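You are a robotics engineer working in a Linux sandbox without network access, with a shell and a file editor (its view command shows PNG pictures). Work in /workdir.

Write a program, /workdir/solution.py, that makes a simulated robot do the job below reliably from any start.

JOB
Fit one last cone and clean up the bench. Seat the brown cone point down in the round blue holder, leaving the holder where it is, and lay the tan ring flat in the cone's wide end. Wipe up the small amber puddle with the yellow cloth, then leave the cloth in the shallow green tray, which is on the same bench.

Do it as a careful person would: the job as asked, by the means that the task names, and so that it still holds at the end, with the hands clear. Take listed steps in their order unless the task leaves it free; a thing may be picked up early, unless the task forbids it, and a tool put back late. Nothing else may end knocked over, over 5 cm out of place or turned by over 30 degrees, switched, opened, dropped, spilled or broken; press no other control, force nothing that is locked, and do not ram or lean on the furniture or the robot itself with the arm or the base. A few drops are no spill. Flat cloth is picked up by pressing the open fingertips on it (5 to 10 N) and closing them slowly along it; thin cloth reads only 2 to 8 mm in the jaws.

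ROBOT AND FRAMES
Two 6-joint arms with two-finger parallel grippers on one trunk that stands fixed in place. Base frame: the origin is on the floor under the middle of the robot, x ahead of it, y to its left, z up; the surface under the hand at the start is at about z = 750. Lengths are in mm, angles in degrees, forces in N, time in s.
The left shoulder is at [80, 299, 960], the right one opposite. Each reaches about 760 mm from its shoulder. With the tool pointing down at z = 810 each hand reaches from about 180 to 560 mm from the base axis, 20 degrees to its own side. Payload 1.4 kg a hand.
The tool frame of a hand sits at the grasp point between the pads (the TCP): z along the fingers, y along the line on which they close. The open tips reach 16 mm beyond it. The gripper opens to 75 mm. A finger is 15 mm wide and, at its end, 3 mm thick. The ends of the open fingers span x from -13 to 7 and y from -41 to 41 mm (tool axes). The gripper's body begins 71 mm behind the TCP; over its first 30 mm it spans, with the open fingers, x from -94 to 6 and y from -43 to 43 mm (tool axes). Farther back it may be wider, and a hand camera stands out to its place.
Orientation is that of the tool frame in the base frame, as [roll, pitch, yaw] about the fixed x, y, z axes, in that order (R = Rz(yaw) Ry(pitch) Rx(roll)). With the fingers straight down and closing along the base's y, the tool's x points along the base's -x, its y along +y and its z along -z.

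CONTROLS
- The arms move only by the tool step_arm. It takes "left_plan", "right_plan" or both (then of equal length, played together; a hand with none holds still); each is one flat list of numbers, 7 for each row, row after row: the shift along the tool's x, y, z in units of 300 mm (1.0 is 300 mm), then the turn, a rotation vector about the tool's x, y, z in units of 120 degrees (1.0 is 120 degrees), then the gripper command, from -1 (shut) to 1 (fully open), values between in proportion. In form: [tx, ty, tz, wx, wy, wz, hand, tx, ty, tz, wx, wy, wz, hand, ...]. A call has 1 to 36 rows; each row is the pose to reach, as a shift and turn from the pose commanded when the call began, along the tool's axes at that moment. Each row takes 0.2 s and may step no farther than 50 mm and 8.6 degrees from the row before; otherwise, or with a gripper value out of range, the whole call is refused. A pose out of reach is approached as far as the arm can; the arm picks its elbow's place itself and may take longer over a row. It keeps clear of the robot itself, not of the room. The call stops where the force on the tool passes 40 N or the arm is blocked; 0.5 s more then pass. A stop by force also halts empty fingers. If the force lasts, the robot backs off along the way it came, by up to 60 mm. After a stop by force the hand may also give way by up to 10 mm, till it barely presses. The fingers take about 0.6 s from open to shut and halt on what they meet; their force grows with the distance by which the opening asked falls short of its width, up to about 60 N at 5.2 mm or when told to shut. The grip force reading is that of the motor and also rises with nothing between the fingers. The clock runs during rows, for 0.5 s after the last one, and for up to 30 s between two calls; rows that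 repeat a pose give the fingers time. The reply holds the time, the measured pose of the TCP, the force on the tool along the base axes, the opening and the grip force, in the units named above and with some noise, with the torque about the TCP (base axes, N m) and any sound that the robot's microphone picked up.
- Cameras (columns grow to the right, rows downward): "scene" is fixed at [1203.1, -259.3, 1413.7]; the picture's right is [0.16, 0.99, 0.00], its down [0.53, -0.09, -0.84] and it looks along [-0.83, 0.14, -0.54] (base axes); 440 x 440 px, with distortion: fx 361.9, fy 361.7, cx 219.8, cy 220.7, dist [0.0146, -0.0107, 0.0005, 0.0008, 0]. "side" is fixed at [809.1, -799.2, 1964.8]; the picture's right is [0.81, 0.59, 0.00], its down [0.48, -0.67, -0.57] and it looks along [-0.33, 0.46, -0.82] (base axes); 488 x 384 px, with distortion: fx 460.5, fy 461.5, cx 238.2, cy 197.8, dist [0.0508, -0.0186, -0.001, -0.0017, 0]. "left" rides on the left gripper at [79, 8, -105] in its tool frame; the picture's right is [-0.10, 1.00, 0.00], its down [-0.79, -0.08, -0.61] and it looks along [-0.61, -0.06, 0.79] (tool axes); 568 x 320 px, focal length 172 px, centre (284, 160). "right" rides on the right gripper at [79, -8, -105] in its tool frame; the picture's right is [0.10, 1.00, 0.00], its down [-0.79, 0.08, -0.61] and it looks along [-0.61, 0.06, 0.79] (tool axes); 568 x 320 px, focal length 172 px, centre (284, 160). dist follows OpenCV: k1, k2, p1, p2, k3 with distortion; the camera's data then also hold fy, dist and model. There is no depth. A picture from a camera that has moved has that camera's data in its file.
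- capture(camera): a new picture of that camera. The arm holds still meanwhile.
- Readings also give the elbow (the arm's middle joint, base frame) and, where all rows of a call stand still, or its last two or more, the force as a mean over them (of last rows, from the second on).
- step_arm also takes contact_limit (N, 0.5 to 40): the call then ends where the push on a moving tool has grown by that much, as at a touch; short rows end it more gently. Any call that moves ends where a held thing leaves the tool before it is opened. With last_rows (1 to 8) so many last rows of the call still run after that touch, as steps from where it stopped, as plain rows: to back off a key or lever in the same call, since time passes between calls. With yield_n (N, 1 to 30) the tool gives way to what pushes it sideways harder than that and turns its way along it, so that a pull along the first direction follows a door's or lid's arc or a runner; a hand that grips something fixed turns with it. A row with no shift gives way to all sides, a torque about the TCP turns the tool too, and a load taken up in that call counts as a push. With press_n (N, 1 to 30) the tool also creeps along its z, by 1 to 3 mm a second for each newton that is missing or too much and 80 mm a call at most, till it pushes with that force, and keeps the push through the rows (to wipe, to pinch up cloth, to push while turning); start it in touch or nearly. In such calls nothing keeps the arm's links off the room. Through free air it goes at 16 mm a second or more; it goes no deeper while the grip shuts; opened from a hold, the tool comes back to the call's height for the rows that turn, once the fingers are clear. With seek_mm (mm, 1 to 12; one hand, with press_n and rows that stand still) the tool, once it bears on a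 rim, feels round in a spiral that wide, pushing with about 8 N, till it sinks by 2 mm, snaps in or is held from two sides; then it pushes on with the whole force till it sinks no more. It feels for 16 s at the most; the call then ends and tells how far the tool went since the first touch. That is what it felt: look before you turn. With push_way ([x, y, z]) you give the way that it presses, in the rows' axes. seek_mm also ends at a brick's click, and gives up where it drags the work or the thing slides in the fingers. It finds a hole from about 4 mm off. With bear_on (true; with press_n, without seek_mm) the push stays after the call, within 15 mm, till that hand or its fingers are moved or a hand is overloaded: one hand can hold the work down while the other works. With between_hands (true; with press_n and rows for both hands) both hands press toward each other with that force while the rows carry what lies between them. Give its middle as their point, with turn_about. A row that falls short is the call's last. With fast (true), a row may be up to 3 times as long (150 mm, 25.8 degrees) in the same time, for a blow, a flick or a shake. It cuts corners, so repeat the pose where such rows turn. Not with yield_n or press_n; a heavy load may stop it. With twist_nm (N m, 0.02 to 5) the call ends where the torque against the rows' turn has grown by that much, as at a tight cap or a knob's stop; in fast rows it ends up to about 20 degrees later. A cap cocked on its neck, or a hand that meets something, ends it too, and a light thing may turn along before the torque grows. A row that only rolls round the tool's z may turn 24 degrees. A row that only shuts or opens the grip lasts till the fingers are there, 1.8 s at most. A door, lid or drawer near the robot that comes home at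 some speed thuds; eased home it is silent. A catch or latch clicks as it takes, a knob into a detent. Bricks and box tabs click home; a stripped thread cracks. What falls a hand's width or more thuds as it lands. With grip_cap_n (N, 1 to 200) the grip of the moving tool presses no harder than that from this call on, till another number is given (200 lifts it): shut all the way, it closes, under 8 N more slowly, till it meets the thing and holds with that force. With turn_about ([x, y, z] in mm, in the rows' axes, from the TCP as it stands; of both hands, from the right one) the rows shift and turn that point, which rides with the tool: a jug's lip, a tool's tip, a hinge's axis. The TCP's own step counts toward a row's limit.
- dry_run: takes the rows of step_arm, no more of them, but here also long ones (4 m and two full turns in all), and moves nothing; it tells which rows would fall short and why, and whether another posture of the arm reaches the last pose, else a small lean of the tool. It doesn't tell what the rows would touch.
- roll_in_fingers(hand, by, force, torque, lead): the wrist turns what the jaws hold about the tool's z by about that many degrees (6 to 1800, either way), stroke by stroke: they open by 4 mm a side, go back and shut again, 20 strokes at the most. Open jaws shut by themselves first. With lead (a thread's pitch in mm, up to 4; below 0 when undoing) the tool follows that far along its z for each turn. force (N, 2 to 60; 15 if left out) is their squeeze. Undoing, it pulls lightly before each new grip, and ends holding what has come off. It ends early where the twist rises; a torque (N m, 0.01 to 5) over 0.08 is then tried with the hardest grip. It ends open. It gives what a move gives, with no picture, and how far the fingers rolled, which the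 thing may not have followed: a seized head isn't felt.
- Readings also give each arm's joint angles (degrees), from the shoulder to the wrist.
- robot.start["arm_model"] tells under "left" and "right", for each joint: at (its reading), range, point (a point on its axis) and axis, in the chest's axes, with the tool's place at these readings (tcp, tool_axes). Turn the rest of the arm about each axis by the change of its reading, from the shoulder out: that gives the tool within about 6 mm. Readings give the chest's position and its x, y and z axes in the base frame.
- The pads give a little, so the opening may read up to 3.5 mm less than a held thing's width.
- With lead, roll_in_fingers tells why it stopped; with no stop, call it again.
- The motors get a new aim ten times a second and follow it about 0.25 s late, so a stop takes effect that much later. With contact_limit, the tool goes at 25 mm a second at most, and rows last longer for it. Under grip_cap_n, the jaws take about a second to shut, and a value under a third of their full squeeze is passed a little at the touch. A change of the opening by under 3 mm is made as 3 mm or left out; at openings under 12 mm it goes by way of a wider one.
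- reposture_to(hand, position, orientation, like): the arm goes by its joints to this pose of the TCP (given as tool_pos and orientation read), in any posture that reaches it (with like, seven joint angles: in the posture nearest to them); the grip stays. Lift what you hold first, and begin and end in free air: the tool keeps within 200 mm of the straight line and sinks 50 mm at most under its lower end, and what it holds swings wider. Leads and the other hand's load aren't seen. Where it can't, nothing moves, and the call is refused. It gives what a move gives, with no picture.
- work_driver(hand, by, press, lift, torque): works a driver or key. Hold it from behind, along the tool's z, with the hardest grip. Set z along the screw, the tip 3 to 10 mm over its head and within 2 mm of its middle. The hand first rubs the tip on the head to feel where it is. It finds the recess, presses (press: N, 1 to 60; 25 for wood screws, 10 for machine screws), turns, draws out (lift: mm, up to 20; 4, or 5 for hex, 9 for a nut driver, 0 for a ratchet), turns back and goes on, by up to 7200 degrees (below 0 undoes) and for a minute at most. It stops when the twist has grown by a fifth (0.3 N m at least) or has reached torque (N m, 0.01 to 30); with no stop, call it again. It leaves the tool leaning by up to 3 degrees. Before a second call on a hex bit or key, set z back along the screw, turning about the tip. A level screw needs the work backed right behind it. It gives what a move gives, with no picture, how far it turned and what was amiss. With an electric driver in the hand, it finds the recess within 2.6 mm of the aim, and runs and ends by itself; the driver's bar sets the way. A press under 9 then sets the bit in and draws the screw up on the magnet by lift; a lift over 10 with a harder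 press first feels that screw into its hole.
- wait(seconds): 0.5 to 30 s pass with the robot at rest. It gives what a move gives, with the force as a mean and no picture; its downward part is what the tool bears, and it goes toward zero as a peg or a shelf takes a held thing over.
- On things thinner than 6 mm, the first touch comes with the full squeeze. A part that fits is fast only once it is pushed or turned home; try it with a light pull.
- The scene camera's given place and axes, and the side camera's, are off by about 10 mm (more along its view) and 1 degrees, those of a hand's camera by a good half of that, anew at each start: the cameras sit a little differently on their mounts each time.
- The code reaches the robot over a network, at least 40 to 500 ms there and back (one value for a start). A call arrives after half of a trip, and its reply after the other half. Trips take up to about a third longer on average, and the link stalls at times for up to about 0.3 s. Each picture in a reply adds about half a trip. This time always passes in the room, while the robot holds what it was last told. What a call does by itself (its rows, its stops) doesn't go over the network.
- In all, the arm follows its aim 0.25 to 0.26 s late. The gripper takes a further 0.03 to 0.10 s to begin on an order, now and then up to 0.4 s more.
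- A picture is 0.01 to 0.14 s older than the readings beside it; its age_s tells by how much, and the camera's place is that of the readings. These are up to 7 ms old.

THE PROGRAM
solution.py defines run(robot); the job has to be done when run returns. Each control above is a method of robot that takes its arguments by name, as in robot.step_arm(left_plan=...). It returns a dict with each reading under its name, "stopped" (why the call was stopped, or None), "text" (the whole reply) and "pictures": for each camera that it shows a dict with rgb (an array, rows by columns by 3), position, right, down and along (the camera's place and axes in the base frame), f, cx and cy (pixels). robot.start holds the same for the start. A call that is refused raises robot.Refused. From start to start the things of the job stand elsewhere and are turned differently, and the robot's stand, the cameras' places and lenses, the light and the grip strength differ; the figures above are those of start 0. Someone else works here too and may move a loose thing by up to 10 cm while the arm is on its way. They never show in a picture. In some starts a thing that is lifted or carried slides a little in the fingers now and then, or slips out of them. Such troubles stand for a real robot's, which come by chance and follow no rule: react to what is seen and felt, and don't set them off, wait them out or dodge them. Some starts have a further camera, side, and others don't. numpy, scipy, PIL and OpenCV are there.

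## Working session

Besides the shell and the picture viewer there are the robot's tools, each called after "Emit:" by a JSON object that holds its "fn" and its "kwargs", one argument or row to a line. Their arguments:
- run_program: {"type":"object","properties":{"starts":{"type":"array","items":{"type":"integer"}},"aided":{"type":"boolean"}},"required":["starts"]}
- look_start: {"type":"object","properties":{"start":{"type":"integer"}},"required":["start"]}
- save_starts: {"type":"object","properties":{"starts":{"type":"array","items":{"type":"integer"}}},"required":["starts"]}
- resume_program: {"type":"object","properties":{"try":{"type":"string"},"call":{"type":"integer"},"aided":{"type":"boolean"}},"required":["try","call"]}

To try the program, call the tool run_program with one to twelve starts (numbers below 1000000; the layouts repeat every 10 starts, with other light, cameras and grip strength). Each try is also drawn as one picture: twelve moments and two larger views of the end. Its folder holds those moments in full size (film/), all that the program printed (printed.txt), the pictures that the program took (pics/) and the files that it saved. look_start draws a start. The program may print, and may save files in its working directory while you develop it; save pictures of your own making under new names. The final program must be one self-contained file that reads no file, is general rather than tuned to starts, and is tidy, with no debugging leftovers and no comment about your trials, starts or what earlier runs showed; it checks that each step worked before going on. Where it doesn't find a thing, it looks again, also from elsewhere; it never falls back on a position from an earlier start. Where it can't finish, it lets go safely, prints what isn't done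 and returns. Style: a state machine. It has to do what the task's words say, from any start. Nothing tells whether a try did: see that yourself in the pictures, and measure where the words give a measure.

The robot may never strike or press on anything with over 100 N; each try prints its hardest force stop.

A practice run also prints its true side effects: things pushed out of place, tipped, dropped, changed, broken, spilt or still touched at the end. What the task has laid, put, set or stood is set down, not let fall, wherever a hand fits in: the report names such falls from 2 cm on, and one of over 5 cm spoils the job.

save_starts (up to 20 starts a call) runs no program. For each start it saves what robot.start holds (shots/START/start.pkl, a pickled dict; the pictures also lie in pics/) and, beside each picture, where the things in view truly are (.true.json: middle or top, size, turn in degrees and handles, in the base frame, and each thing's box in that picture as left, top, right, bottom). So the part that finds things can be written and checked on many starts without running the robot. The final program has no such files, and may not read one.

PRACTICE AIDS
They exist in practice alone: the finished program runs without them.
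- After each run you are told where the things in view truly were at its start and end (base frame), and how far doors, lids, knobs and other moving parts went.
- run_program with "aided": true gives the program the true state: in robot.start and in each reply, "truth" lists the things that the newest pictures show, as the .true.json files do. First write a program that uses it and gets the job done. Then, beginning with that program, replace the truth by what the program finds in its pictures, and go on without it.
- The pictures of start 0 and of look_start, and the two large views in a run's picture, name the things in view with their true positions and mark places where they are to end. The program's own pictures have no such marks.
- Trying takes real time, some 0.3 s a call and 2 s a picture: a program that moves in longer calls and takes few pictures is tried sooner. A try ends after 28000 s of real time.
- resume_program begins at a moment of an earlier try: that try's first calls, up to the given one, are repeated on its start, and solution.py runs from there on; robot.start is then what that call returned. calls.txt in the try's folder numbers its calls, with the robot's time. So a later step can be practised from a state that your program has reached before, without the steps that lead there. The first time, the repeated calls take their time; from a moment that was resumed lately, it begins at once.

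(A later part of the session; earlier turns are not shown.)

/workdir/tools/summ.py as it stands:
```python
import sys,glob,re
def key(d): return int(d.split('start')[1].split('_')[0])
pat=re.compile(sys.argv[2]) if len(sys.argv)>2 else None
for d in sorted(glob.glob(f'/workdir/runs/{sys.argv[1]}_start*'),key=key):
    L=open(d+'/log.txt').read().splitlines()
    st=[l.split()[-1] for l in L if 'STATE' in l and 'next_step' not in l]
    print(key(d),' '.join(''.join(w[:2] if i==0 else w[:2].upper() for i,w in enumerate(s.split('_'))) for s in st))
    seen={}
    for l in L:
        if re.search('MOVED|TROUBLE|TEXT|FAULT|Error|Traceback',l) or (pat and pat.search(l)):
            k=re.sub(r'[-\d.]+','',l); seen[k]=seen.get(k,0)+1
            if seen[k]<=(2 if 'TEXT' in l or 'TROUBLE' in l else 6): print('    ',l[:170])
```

Emit:
{"fn": "run_program", "kwargs": {
  "starts": [10002,10005,10019,11002,11003,11015,11029,12002,12015,13003,13015],
  "aided": true
}}

```text
start 10002: the program ran to its end; ended at 85 s after 49 calls; force stops 0; side effects: none; picture: runs/020_start10002/film.png
truly, at the start (base frame, mm): brown cone middle [354.0, 215.0, 799.0], turned 0.0 degrees; blue cone holder top [450.0, 290.0, 755.0], turned -90.0 degrees; tan ring middle [354.0, 403.0, 758.0], turned 1.0 degrees; yellow wiping cloth middle [608.0, 50.0, 751.0], its own corners [[503.0, 148.0, 751.0], [507.0, -49.0, 751.0], [706.0, -45.0, 751.0], [701.0, 152.0, 752.0]], 100% lying open; green packing tray middle [406.0, -289.0, 775.0], turned 99.0 degrees; cone holder middle [450.0, 290.0, 776.0], turned -90.0 degrees; glue bottle middle [570.0, 450.0, 804.0], turned -80.0 degrees
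truly, at the end (base frame, mm): brown cone middle [450.0, 290.0, 804.0], turned 30.0 degrees; blue cone holder top [450.0, 290.0, 755.0], turned -90.0 degrees; tan ring middle [451.0, 289.0, 849.0], turned -47.0 degrees; yellow wiping cloth middle [608.0, 50.0, 751.0], its own corners [[503.0, 148.0, 751.0], [507.0, -49.0, 751.0], [706.0, -45.0, 751.0], [701.0, 152.0, 752.0]], 100% lying open; green packing tray middle [406.0, -289.0, 775.0], turned 99.0 degrees; cone holder middle [450.0, 290.0, 776.0], turned -90.0 degrees; glue bottle middle [570.0, 450.0, 804.0], turned -80.0 degrees
The job is done.

start 10005: the program ran to its end; ended at 69 s after 44 calls; force stops 0; side effects: none; picture: runs/020_start10005/film.png
truly, at the start (base frame, mm): brown cone middle [379.0, 177.0, 799.0], turned -106.0 degrees; blue cone holder top [500.0, 190.0, 755.0], turned -90.0 degrees; tan ring middle [430.0, 336.0, 758.0], turned -58.0 degrees; yellow wiping cloth middle [658.0, -50.0, 751.0], its own corners [[553.0, 48.0, 751.0], [557.0, -149.0, 751.0], [756.0, -145.0, 751.0], [751.0, 52.0, 752.0]], 100% lying open; green packing tray middle [468.0, -343.0, 775.0], turned 11.0 degrees; cone holder middle [500.0, 190.0, 776.0], turned -90.0 degrees; glue bottle middle [620.0, 350.0, 804.0], turned -80.0 degrees
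truly, at the end (base frame, mm): brown cone middle [500.0, 190.0, 804.0], turned -90.0 degrees; blue cone holder top [500.0, 190.0, 755.0], turned -90.0 degrees; tan ring middle [500.0, 189.0, 849.0], turned -53.0 degrees; yellow wiping cloth middle [658.0, -50.0, 751.0], its own corners [[553.0, 48.0, 751.0], [557.0, -149.0, 751.0], [756.0, -145.0, 751.0], [751.0, 52.0, 752.0]], 100% lying open; green packing tray middle [468.0, -343.0, 775.0], turned 11.0 degrees; cone holder middle [500.0, 190.0, 776.0], turned -90.0 degrees; glue bottle middle [620.0, 350.0, 804.0], turned -80.0 degrees
The job is done.

start 10019: the program ran to its end; ended at 80 s after 49 calls; force stops 0; side effects: none; picture: runs/020_start10019/film.png
truly, at the start (base frame, mm): brown cone middle [340.0, 226.0, 799.0], turned -119.0 degrees; blue cone holder top [450.0, 290.0, 755.0], turned -90.0 degrees; tan ring middle [328.0, 368.0, 758.0], turned 137.0 degrees; yellow wiping cloth middle [608.0, 50.0, 751.0], its own corners [[503.0, 148.0, 751.0], [507.0, -49.0, 751.0], [706.0, -45.0, 751.0], [701.0, 152.0, 752.0]], 100% lying open; green packing tray middle [445.0, -311.0, 775.0], turned -151.0 degrees; cone holder middle [450.0, 290.0, 776.0], turned -90.0 degrees; glue bottle middle [570.0, 450.0, 804.0], turned -80.0 degrees
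truly, at the end (base frame, mm): brown cone middle [450.0, 290.0, 804.0], turned -90.0 degrees; blue cone holder top [450.0, 290.0, 755.0], turned -90.0 degrees; tan ring middle [449.0, 289.0, 849.0], turned 104.0 degrees; yellow wiping cloth middle [608.0, 50.0, 751.0], its own corners [[503.0, 148.0, 751.0], [507.0, -49.0, 751.0], [706.0, -45.0, 751.0], [701.0, 152.0, 752.0]], 100% lying open; green packing tray middle [445.0, -311.0, 775.0], turned -151.0 degrees; cone holder middle [450.0, 290.0, 776.0], turned -90.0 degrees; glue bottle middle [570.0, 450.0, 804.0], turned -80.0 degrees
The job is done.

start 11002: the program ran to its end; ended at 73 s after 49 calls; force stops 0; side effects: none; picture: runs/020_start11002/film.png
truly, at the start (base frame, mm): brown cone middle [354.0, 215.0, 799.0], turned 0.0 degrees; blue cone holder top [450.0, 290.0, 755.0], turned -90.0 degrees; tan ring middle [354.0, 403.0, 758.0], turned 1.0 degrees; yellow wiping cloth middle [608.0, 50.0, 751.0], its own corners [[503.0, 148.0, 751.0], [507.0, -49.0, 751.0], [706.0, -45.0, 751.0], [701.0, 152.0, 752.0]], 100% lying open; green packing tray middle [406.0, -289.0, 775.0], turned 99.0 degrees; cone holder middle [450.0, 290.0, 776.0], turned -90.0 degrees; glue bottle middle [570.0, 450.0, 804.0], turned -80.0 degrees; glue bottle cap middle [710.0, 455.0, 845.0], turned -100.0 degrees
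truly, at the end (base frame, mm): brown cone middle [449.0, 289.0, 804.0], turned -27.0 degrees; blue cone holder top [450.0, 289.0, 755.0], turned -88.0 degrees; tan ring middle [449.0, 288.0, 845.0], turned -27.0 degrees; yellow wiping cloth middle [608.0, 50.0, 751.0], its own corners [[503.0, 148.0, 751.0], [507.0, -49.0, 751.0], [706.0, -45.0, 751.0], [701.0, 152.0, 752.0]], 100% lying open; green packing tray middle [406.0, -289.0, 775.0], turned 99.0 degrees; cone holder middle [450.0, 289.0, 776.0], turned -88.0 degrees; glue bottle middle [570.0, 450.0, 804.0], turned -80.0 degrees
The job is done.

start 11003: the program ran to its end; ended at 75 s after 44 calls; force stops 0; side effects: none; picture: runs/020_start11003/film.png
truly, at the start (base frame, mm): brown cone middle [260.0, 190.0, 799.0], turned -90.0 degrees; blue cone holder top [400.0, 290.0, 755.0], turned -90.0 degrees; tan ring middle [300.0, 379.0, 758.0], turned 39.0 degrees; yellow wiping cloth middle [558.0, 50.0, 751.0], its own corners [[453.0, 148.0, 751.0], [457.0, -49.0, 751.0], [656.0, -45.0, 751.0], [651.0, 152.0, 752.0]], 100% lying open; green packing tray middle [372.0, -301.0, 775.0], turned 29.0 degrees; cone holder middle [400.0, 290.0, 776.0], turned -90.0 degrees; glue bottle middle [520.0, 450.0, 804.0], turned -80.0 degrees; bench scale tare button middle [614.0, -205.0, 769.0], slid to -0.0 (shut 0.0, open 2.0)
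truly, at the end (base frame, mm): brown cone middle [401.0, 289.0, 804.0], turned -89.0 degrees; blue cone holder top [401.0, 289.0, 755.0], turned -89.0 degrees; tan ring middle [400.0, 288.0, 845.0], turned -29.0 degrees; yellow wiping cloth middle [558.0, 50.0, 751.0], its own corners [[453.0, 148.0, 751.0], [457.0, -49.0, 751.0], [656.0, -45.0, 751.0], [651.0, 152.0, 752.0]], 100% lying open; green packing tray middle [372.0, -301.0, 775.0], turned 29.0 degrees; cone holder middle [401.0, 289.0, 776.0], turned -89.0 degrees; glue bottle middle [520.0, 450.0, 804.0], turned -80.0 degrees; bench scale tare button middle [614.0, -205.0, 769.0], slid to -0.0 (shut 0.0, open 2.0); glue bottle cap middle [660.0, 455.0, 845.0], turned -100.0 degrees
truly, parts that move: bench scale tare button slides from 0 (shut) to 2 (open) mm: -0 at the start, -0 to -0 on the way, -0 at the end
The job is done.

start 11015: the program ran to its end; ended at 105 s after 54 calls; force stops 0; side effects: none; picture: runs/020_start11015/film.png
truly, at the start (base frame, mm): brown cone middle [379.0, 177.0, 799.0], turned -106.0 degrees; blue cone holder top [500.0, 190.0, 755.0], turned -90.0 degrees; tan ring middle [430.0, 336.0, 758.0], turned -58.0 degrees; yellow wiping cloth middle [658.0, -50.0, 751.0], its own corners [[553.0, 48.0, 751.0], [557.0, -149.0, 751.0], [756.0, -145.0, 751.0], [751.0, 52.0, 752.0]], 100% lying open; green packing tray middle [468.0, -343.0, 775.0], turned 11.0 degrees; cone holder middle [500.0, 190.0, 776.0], turned -90.0 degrees; glue bottle middle [620.0, 350.0, 804.0], turned -80.0 degrees
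truly, at the end (base frame, mm): brown cone middle [498.0, 189.0, 804.0], turned -87.0 degrees; blue cone holder top [498.0, 189.0, 755.0], turned -87.0 degrees; tan ring middle [498.0, 189.0, 846.0], turned -87.0 degrees; yellow wiping cloth middle [658.0, -50.0, 751.0], its own corners [[553.0, 48.0, 751.0], [557.0, -149.0, 751.0], [756.0, -145.0, 751.0], [751.0, 52.0, 752.0]], 100% lying open; green packing tray middle [468.0, -343.0, 775.0], turned 11.0 degrees; cone holder middle [498.0, 189.0, 776.0], turned -87.0 degrees; glue bottle middle [620.0, 350.0, 804.0], turned -80.0 degrees
The job is done.

start 11029: the program ran to its end; ended at 82 s after 46 calls; force stops 0; side effects: none; picture: runs/020_start11029/film.png
truly, at the start (base frame, mm): brown cone middle [340.0, 226.0, 799.0], turned -119.0 degrees; blue cone holder top [450.0, 290.0, 755.0], turned -90.0 degrees; tan ring middle [328.0, 368.0, 758.0], turned 137.0 degrees; yellow wiping cloth middle [608.0, 50.0, 751.0], its own corners [[503.0, 148.0, 751.0], [507.0, -49.0, 751.0], [706.0, -45.0, 751.0], [701.0, 152.0, 752.0]], 100% lying open; green packing tray middle [445.0, -311.0, 775.0], turned -151.0 degrees; cone holder middle [450.0, 290.0, 776.0], turned -90.0 degrees; glue bottle middle [570.0, 450.0, 804.0], turned -80.0 degrees
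truly, at the end (base frame, mm): brown cone middle [453.0, 291.0, 804.0], turned -85.0 degrees; blue cone holder top [453.0, 291.0, 755.0], turned -85.0 degrees; tan ring middle [454.0, 292.0, 845.0], turned 95.0 degrees; yellow wiping cloth middle [608.0, 50.0, 751.0], its own corners [[503.0, 148.0, 751.0], [507.0, -49.0, 751.0], [706.0, -45.0, 751.0], [701.0, 152.0, 752.0]], 100% lying open; green packing tray middle [445.0, -311.0, 775.0], turned -151.0 degrees; cone holder middle [453.0, 291.0, 776.0], turned -85.0 degrees; glue bottle middle [570.0, 450.0, 804.0], turned -80.0 degrees
The job is done.

start 12002: the program ran to its end; ended at 69 s after 45 calls; force stops 0; side effects: none; picture: runs/020_start12002/film.png
truly, at the start (base frame, mm): brown cone middle [354.0, 215.0, 799.0], turned 0.0 degrees; blue cone holder top [450.0, 290.0, 755.0], turned -90.0 degrees; tan ring middle [354.0, 403.0, 758.0], turned 1.0 degrees; yellow wiping cloth middle [608.0, 50.0, 751.0], its own corners [[503.0, 148.0, 751.0], [507.0, -49.0, 751.0], [706.0, -45.0, 751.0], [701.0, 152.0, 752.0]], 100% lying open; green packing tray middle [406.0, -289.0, 775.0], turned 99.0 degrees; cone holder middle [450.0, 290.0, 776.0], turned -90.0 degrees; glue bottle middle [570.0, 450.0, 804.0], turned -80.0 degrees
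truly, at the end (base frame, mm): brown cone middle [454.0, 292.0, 804.0], turned 36.0 degrees; blue cone holder top [454.0, 292.0, 755.0], turned -84.0 degrees; tan ring middle [354.0, 403.0, 758.0], turned 1.0 degrees; yellow wiping cloth middle [608.0, 50.0, 751.0], its own corners [[503.0, 148.0, 751.0], [507.0, -49.0, 751.0], [706.0, -45.0, 751.0], [701.0, 152.0, 752.0]], 100% lying open; green packing tray middle [406.0, -289.0, 775.0], turned 99.0 degrees; cone holder middle [454.0, 292.0, 776.0], turned -84.0 degrees; glue bottle middle [570.0, 450.0, 804.0], turned -80.0 degrees
check_cone: the cone sits askew
The job is done.

start 12015: the program ran to its end; ended at 72 s after 45 calls; force stops 0; side effects: none; picture: runs/020_start12015/film.png
truly, at the start (base frame, mm): brown cone middle [379.0, 177.0, 799.0], turned -106.0 degrees; blue cone holder top [500.0, 190.0, 755.0], turned -90.0 degrees; tan ring middle [430.0, 336.0, 758.0], turned -58.0 degrees; yellow wiping cloth middle [658.0, -50.0, 751.0], its own corners [[553.0, 48.0, 751.0], [557.0, -149.0, 751.0], [756.0, -145.0, 751.0], [751.0, 52.0, 752.0]], 100% lying open; green packing tray middle [468.0, -343.0, 775.0], turned 11.0 degrees; cone holder middle [500.0, 190.0, 776.0], turned -90.0 degrees; glue bottle middle [620.0, 350.0, 804.0], turned -80.0 degrees
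truly, at the end (base frame, mm): brown cone middle [502.0, 190.0, 804.0], turned -150.0 degrees; blue cone holder top [502.0, 190.0, 755.0], turned -90.0 degrees; tan ring middle [430.0, 336.0, 758.0], turned -58.0 degrees; yellow wiping cloth middle [658.0, -50.0, 751.0], its own corners [[553.0, 48.0, 751.0], [557.0, -149.0, 751.0], [756.0, -145.0, 751.0], [751.0, 52.0, 752.0]], 100% lying open; green packing tray middle [468.0, -343.0, 775.0], turned 11.0 degrees; cone holder middle [502.0, 190.0, 776.0], turned -90.0 degrees; glue bottle middle [620.0, 350.0, 804.0], turned -80.0 degrees
check_cone: the cone sits askew
The job is done.

start 13003: the program ran to its end; ended at 37 s after 23 calls; force stops 0; side effects: none; picture: runs/020_start13003/film.png
truly, at the start (base frame, mm): brown cone middle [260.0, 190.0, 799.0], turned -90.0 degrees; blue cone holder top [400.0, 290.0, 755.0], turned -90.0 degrees; tan ring middle [300.0, 379.0, 758.0], turned 39.0 degrees; yellow wiping cloth middle [558.0, 50.0, 751.0], its own corners [[453.0, 148.0, 751.0], [457.0, -49.0, 751.0], [656.0, -45.0, 751.0], [651.0, 152.0, 752.0]], 100% lying open; green packing tray middle [372.0, -301.0, 775.0], turned 29.0 degrees; cone holder middle [400.0, 290.0, 776.0], turned -90.0 degrees; glue bottle middle [520.0, 450.0, 804.0], turned -80.0 degrees
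truly, at the end (base frame, mm): brown cone middle [392.0, 298.0, 804.0], turned -30.0 degrees; blue cone holder top [392.0, 298.0, 755.0], turned -91.0 degrees; tan ring middle [300.0, 379.0, 758.0], turned 39.0 degrees; yellow wiping cloth middle [558.0, 50.0, 751.0], its own corners [[453.0, 148.0, 751.0], [457.0, -49.0, 751.0], [656.0, -45.0, 751.0], [651.0, 152.0, 752.0]], 100% lying open; green packing tray middle [372.0, -301.0, 775.0], turned 29.0 degrees; cone holder middle [392.0, 298.0, 776.0], turned -91.0 degrees; glue bottle middle [520.0, 450.0, 804.0], turned -80.0 degrees; bench scale tare button middle [614.0, -205.0, 769.0], slid to -0.0 (shut 0.0, open 2.0); glue bottle cap middle [660.0, 455.0, 845.0], turned -100.0 degrees
truly, parts that move: bench scale tare button slides from 0 (shut) to 2 (open) mm: -0 at the start, -0 to -0 on the way, -0 at the end
The job is done.

start 13015: the program ran to its end; ended at 41 s after 25 calls; force stops 0; side effects: none; picture: runs/020_start13015/film.png
truly, at the start (base frame, mm): brown cone middle [379.0, 177.0, 799.0], turned -106.0 degrees; blue cone holder top [500.0, 190.0, 755.0], turned -90.0 degrees; tan ring middle [430.0, 336.0, 758.0], turned -58.0 degrees; yellow wiping cloth middle [658.0, -50.0, 751.0], its own corners [[553.0, 48.0, 751.0], [557.0, -149.0, 751.0], [756.0, -145.0, 751.0], [751.0, 52.0, 752.0]], 100% lying open; green packing tray middle [468.0, -343.0, 775.0], turned 11.0 degrees; cone holder middle [500.0, 190.0, 776.0], turned -90.0 degrees; glue bottle middle [620.0, 350.0, 804.0], turned -80.0 degrees
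truly, at the end (base frame, mm): brown cone middle [496.0, 195.0, 804.0], turned -89.0 degrees; blue cone holder top [496.0, 195.0, 755.0], turned -89.0 degrees; tan ring middle [430.0, 336.0, 758.0], turned -58.0 degrees; yellow wiping cloth middle [658.0, -50.0, 751.0], its own corners [[553.0, 48.0, 751.0], [557.0, -149.0, 751.0], [756.0, -145.0, 751.0], [751.0, 52.0, 752.0]], 100% lying open; green packing tray middle [468.0, -343.0, 775.0], turned 11.0 degrees; cone holder middle [496.0, 195.0, 776.0], turned -89.0 degrees; glue bottle middle [620.0, 350.0, 804.0], turned -80.0 degrees
The job is done.
```

```bash
cd /workdir && python3 tools/summ.py 020 'seated|laid|error' | grep -v FAULT| cut -c1-130; for s in 10002 10005 10019; do grep -A1 ' laid ' runs/020_start$s/log.txt | grep -o '(tan ring[^)]*)[^)]*)'; done; f=$(ls runs/020_start10005/pics/*left.png | tail -1); python3 -c "
import cv2,sys,glob,numpy as np
ims=[cv2.resize(cv2.imread(sorted(glob.glob(f'/workdir/runs/020_start{s}/pics/*left.png'))[-1])[20:170,210:360],None,fx=2.5,fy=2.5,interpolation=cv2.INTER_CUBIC) for s in (10002,10005,10019)]
cv2.imwrite('/workdir/view/a.png',np.hstack(ims))"
```

```text
10002 be taCO seCO seSO seCO chCO taRI laRI chRI wi
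     [0 0] MOVED? tray [22.9 -30.8 1.7] 0.76 0.64
     [2 5]    TEXT every row is in reach
     [28 46] seated 0.99 0.89 [-0.6 0.1 -0.4 0.1 0.3 -0.2]
     [29 46]    TEXT every row is in reach
     [48 82] laid 0.98 0.93 73 [3.0 1.6 3.0 4.3 -1.8 -17.2]
10005 be taCO seCO chCO taRI laRI chRI wi
     [2 4]    TEXT every row is in reach
     [24 37] seated 0.98 0.89 [1.5 0.9 -0.7 0.7 -0.4 -0.1]
     [25 37]    TEXT every row is in reach
     [31 46] MOVED? cone [4.0 -6.8 21.8] 0.91 0.73
     [35 52] MOVED? cone [-4.6 6.1 29.3] 0.99 0.7
     [43 65] laid 0.97 0.93 73 [2.0 -0.1 3.9 0.3 -2.0 -18.3]
10019 be taCO seCO chCO taRI laRI chRI wi
     [2 5]    TEXT every row is in reach
     [21 35] seated 0.99 0.88 [-0.2 0.9 -0.1 0.3 -0.1 59.8]
     [22 35]    TEXT every row is in reach
     [48 77] laid 0.98 0.92 84 [-1.5 -0.1 2.0 3.0 0.1 14.5]
11002 be taCO seCO chCO taRI laRI chRI wi
     [2 5]    TEXT every row is in reach
     [24 37] seated 0.99 0.88 [0.6 0.9 -0.3 0.2 -0.5 59.0]
     [25 37]    TEXT every row is in reach
     [39 58] error [-4.2 -4.2 3.0 4.2 -10.8 0.0]
     [48 70] laid 0.99 0.95 84 [-0.7 -0.1 2.5 1.6 1.5 3.2]
11003 be taCO seCO chCO taRI laRI chRI wi
     [2 5]    TEXT every row is in reach
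     [23 39] seated 0.99 0.88 [0.3 -0.4 -0.8 -0.0 0.1 -0.0]
     [24 39]    TEXT every row is in reach
     [37 62] error [4.8 -4.0 3.0 -2.2 -9.9 0.0]
     [43 72] laid 0.99 0.94 89 [0.7 0.3 1.0 1.3 1.1 1.1]
11015 be taCO seCO seSO seCO chCO taRI laRI chRI wi
     [2 4]    TEXT every row is in reach
     [29 54] seated 0.98 0.88 [0.1 1.2 -0.8 0.6 0.2 59.5]
     [30 54]    TEXT every row is in reach
     [44 84] error [-8.5 5.7 3.0 12.6 -1.0 0.0]
     [53 100] laid 0.99 0.94 93 [0.2 0.5 0.7 1.4 0.1 2.9]
11029 be taCO seCO chCO taRI laRI chRI wi
     [2 5]    TEXT every row is in reach
     [23 40] seated 0.99 0.87 [-0.5 0.7 -0.1 0.0 0.3 -0.5]
     [24 40]    TEXT every row is in reach
     [38 66] error [8.5 -2.9 3.0 -7.9 2.0 0.0]
     [45 78] laid 0.99 0.94 86 [0.0 -1.5 1.3 -0.3 0.9 4.4]
12002 be taCO seCO chCO re taCO seCO chCO wi
     [0 0] MOVED? tray [30.7 57.3 -87.3] 0.94 0.79
     [0 0] MOVED? tray [-7.5 -57.0 89.7] 0.98 0.99
     [2 5]    TEXT every row is in reach
     [22 36] seated 0.99 0.89 [-1.3 -0.4 5.1 0.3 0.8 19.1]
     [22 36] TROUBLE the cone sits askew
     [23 36]    TEXT every row is in reach
     [44 66] seated 0.99 0.88 [0.3 -0.2 -1.7 0.7 0.3 5.9]
12015 be taCO seCO chCO re taCO seCO chCO wi
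     [2 4]    TEXT every row is in reach
     [22 36] seated 0.99 0.88 [-0.2 -0.2 5.8 -0.2 0.5 34.0]
     [22 36] TROUBLE the cone sits askew
     [23 36]    TEXT every row is in reach
     [44 68] seated 0.99 0.89 [-0.5 0.1 -0.1 -0.1 0.1 -0.3]
13003 be taCO seCO chCO wi
     [2 5]    TEXT every row is in reach
     [14 23] error [-4.9 -0.7 0.0 7.9 5.0 0.0]
     [22 35] MOVED? holder [-7.5 7.8 10.7] 0.98 0.51
     [22 35] seated 0.99 0.89 [1.8 -0.1 0.4 -1.1 -1.1 48.7]
13015 be taCO seCO chCO wi
     [2 4]    TEXT every row is in reach
     [14 23] error [-0.1 3.4 0.0 3.5 3.7 0.0]
     [24 38] MOVED? holder [-5.3 5.3 3.4] 0.99 0.51
     [24 38] seated 0.98 0.89 [-0.4 0.9 -0.1 0.1 -0.1 56.9]
(tan ring (451 289 849) -47 4 (839 860)
(tan ring (500 189 849) -53 2 (840 859)
(tan ring (449 289 849) 104 4 (838 859)
```

View /workdir/view/a.png

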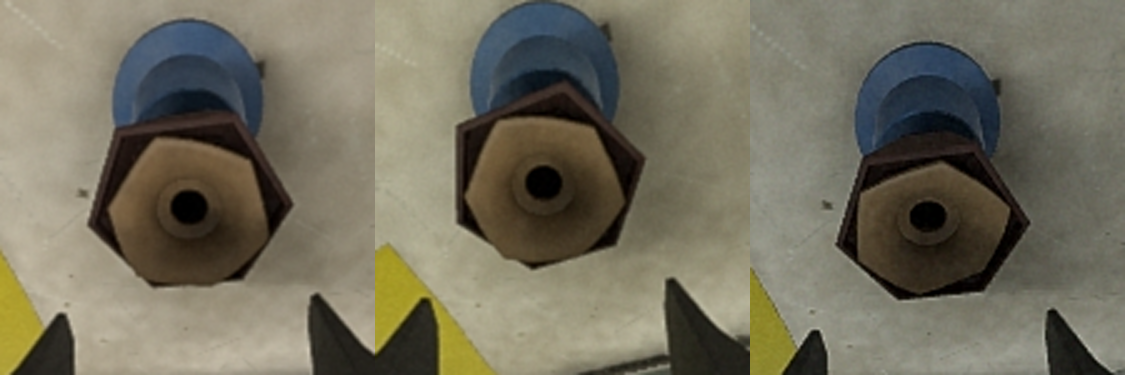

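```bash
cd /workdir && head -9 runs/020_start12002/log.txt | cut -c1-220; head -6 runs/020_start10002/log.txt | cut -c1-220; grep -l "MOVED? tray" runs/0{14,15,16,17,19,20}_*/log.txt | wc -l; ls -d runs/0{14,15,16,17,19,20}_*/ | wc -l;  python3 -c "
import cv2,numpy as np
a=cv2.imread('/workdir/runs/020_start12002/pics/000_right.png');b=cv2.imread('/workdir/runs/020_start12002/pics/000_scene.png')
cv2.imwrite('/workdir/view/a.png',np.hstack([cv2.resize(a,(781,440)),b]))"
```

```text
[0 0] STATE begin
[0 0] survey scene holder:0.94/0.79[431.6 282.8 5.4] tray:0.99/0.99[392.0 -296.4 98.9] cone:0.99/0.70[336.4 207.1 -0.4] ring:0.90/0.78[335.1 395.4 123.6]
[0 0] survey right holder:0.66/0.52[435.6 285.0 4.6] tray:0.98/0.89[393.9 -293.8 98.8] cone:0.99/0.82[340.1 209.6 -0.5] ring:0.82/0.85[339.4 397.7 3.6]
[0 0] MOVED? tray [30.7 57.3 -87.3] 0.94 0.79
[0 0] survey left holder:0.96/0.84[440.0 289.1 33.5] tray:0.94/0.79[406.3 -232.8 -170.8] cone:0.98/0.85[344.2 213.5 -0.5] ring:0.89/0.83[343.9 402.6 3.0]
[0 0] MOVED? tray [-7.5 -57.0 89.7] 0.98 0.99
[0 0] survey side holder:0.96/0.84[441.7 289.4 33.8] tray:0.98/0.99[398.6 -289.7 98.7] cone:0.97/0.75[346.0 213.9 -0.6] ring:0.87/0.83[345.6 402.7 2.5]
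[0 0] puddle [382.1 100.4]
[0 0]    TRUE (brown cone (354 215 799) 0 0 (750 849) ) (tan ring (354 403 758) 1 0 (750 766) ) (yellow wiping cloth (608 50 751) None None None 752) (green packing tray (406 -289 775) 99 0 (750 800) ) (cone holder (450 
[0 0] STATE begin
[0 0] survey scene holder:0.88/0.81[433.4 281.3 3.8] tray:0.97/0.99[394.7 -298.6 99.1] cone:0.99/0.71[338.0 205.3 59.8] ring:0.91/0.83[334.4 394.3 3.7]
[0 0] survey right holder:0.75/0.53[438.4 286.2 3.3] tray:0.97/0.90[396.7 -293.4 98.8] cone:0.98/0.84[342.6 210.7 -0.5] ring:0.83/0.86[340.7 399.1 3.2]
[0 0] MOVED? tray [22.9 -30.8 1.7] 0.76 0.64
[0 0] survey left holder:0.96/0.87[440.3 286.7 8.1] tray:0.76/0.64NO cone:0.98/0.80[345.3 211.0 -0.2] ring:0.90/0.82[343.0 399.9 2.8]
[0 0] survey side holder:0.91/0.78[445.1 287.7 9.7] tray:0.98/0.99[405.3 -291.9 98.9] cone:0.98/0.69[350.1 211.9 -0.1] ring:0.96/0.79[347.8 400.6 -117.1]
7
56
```

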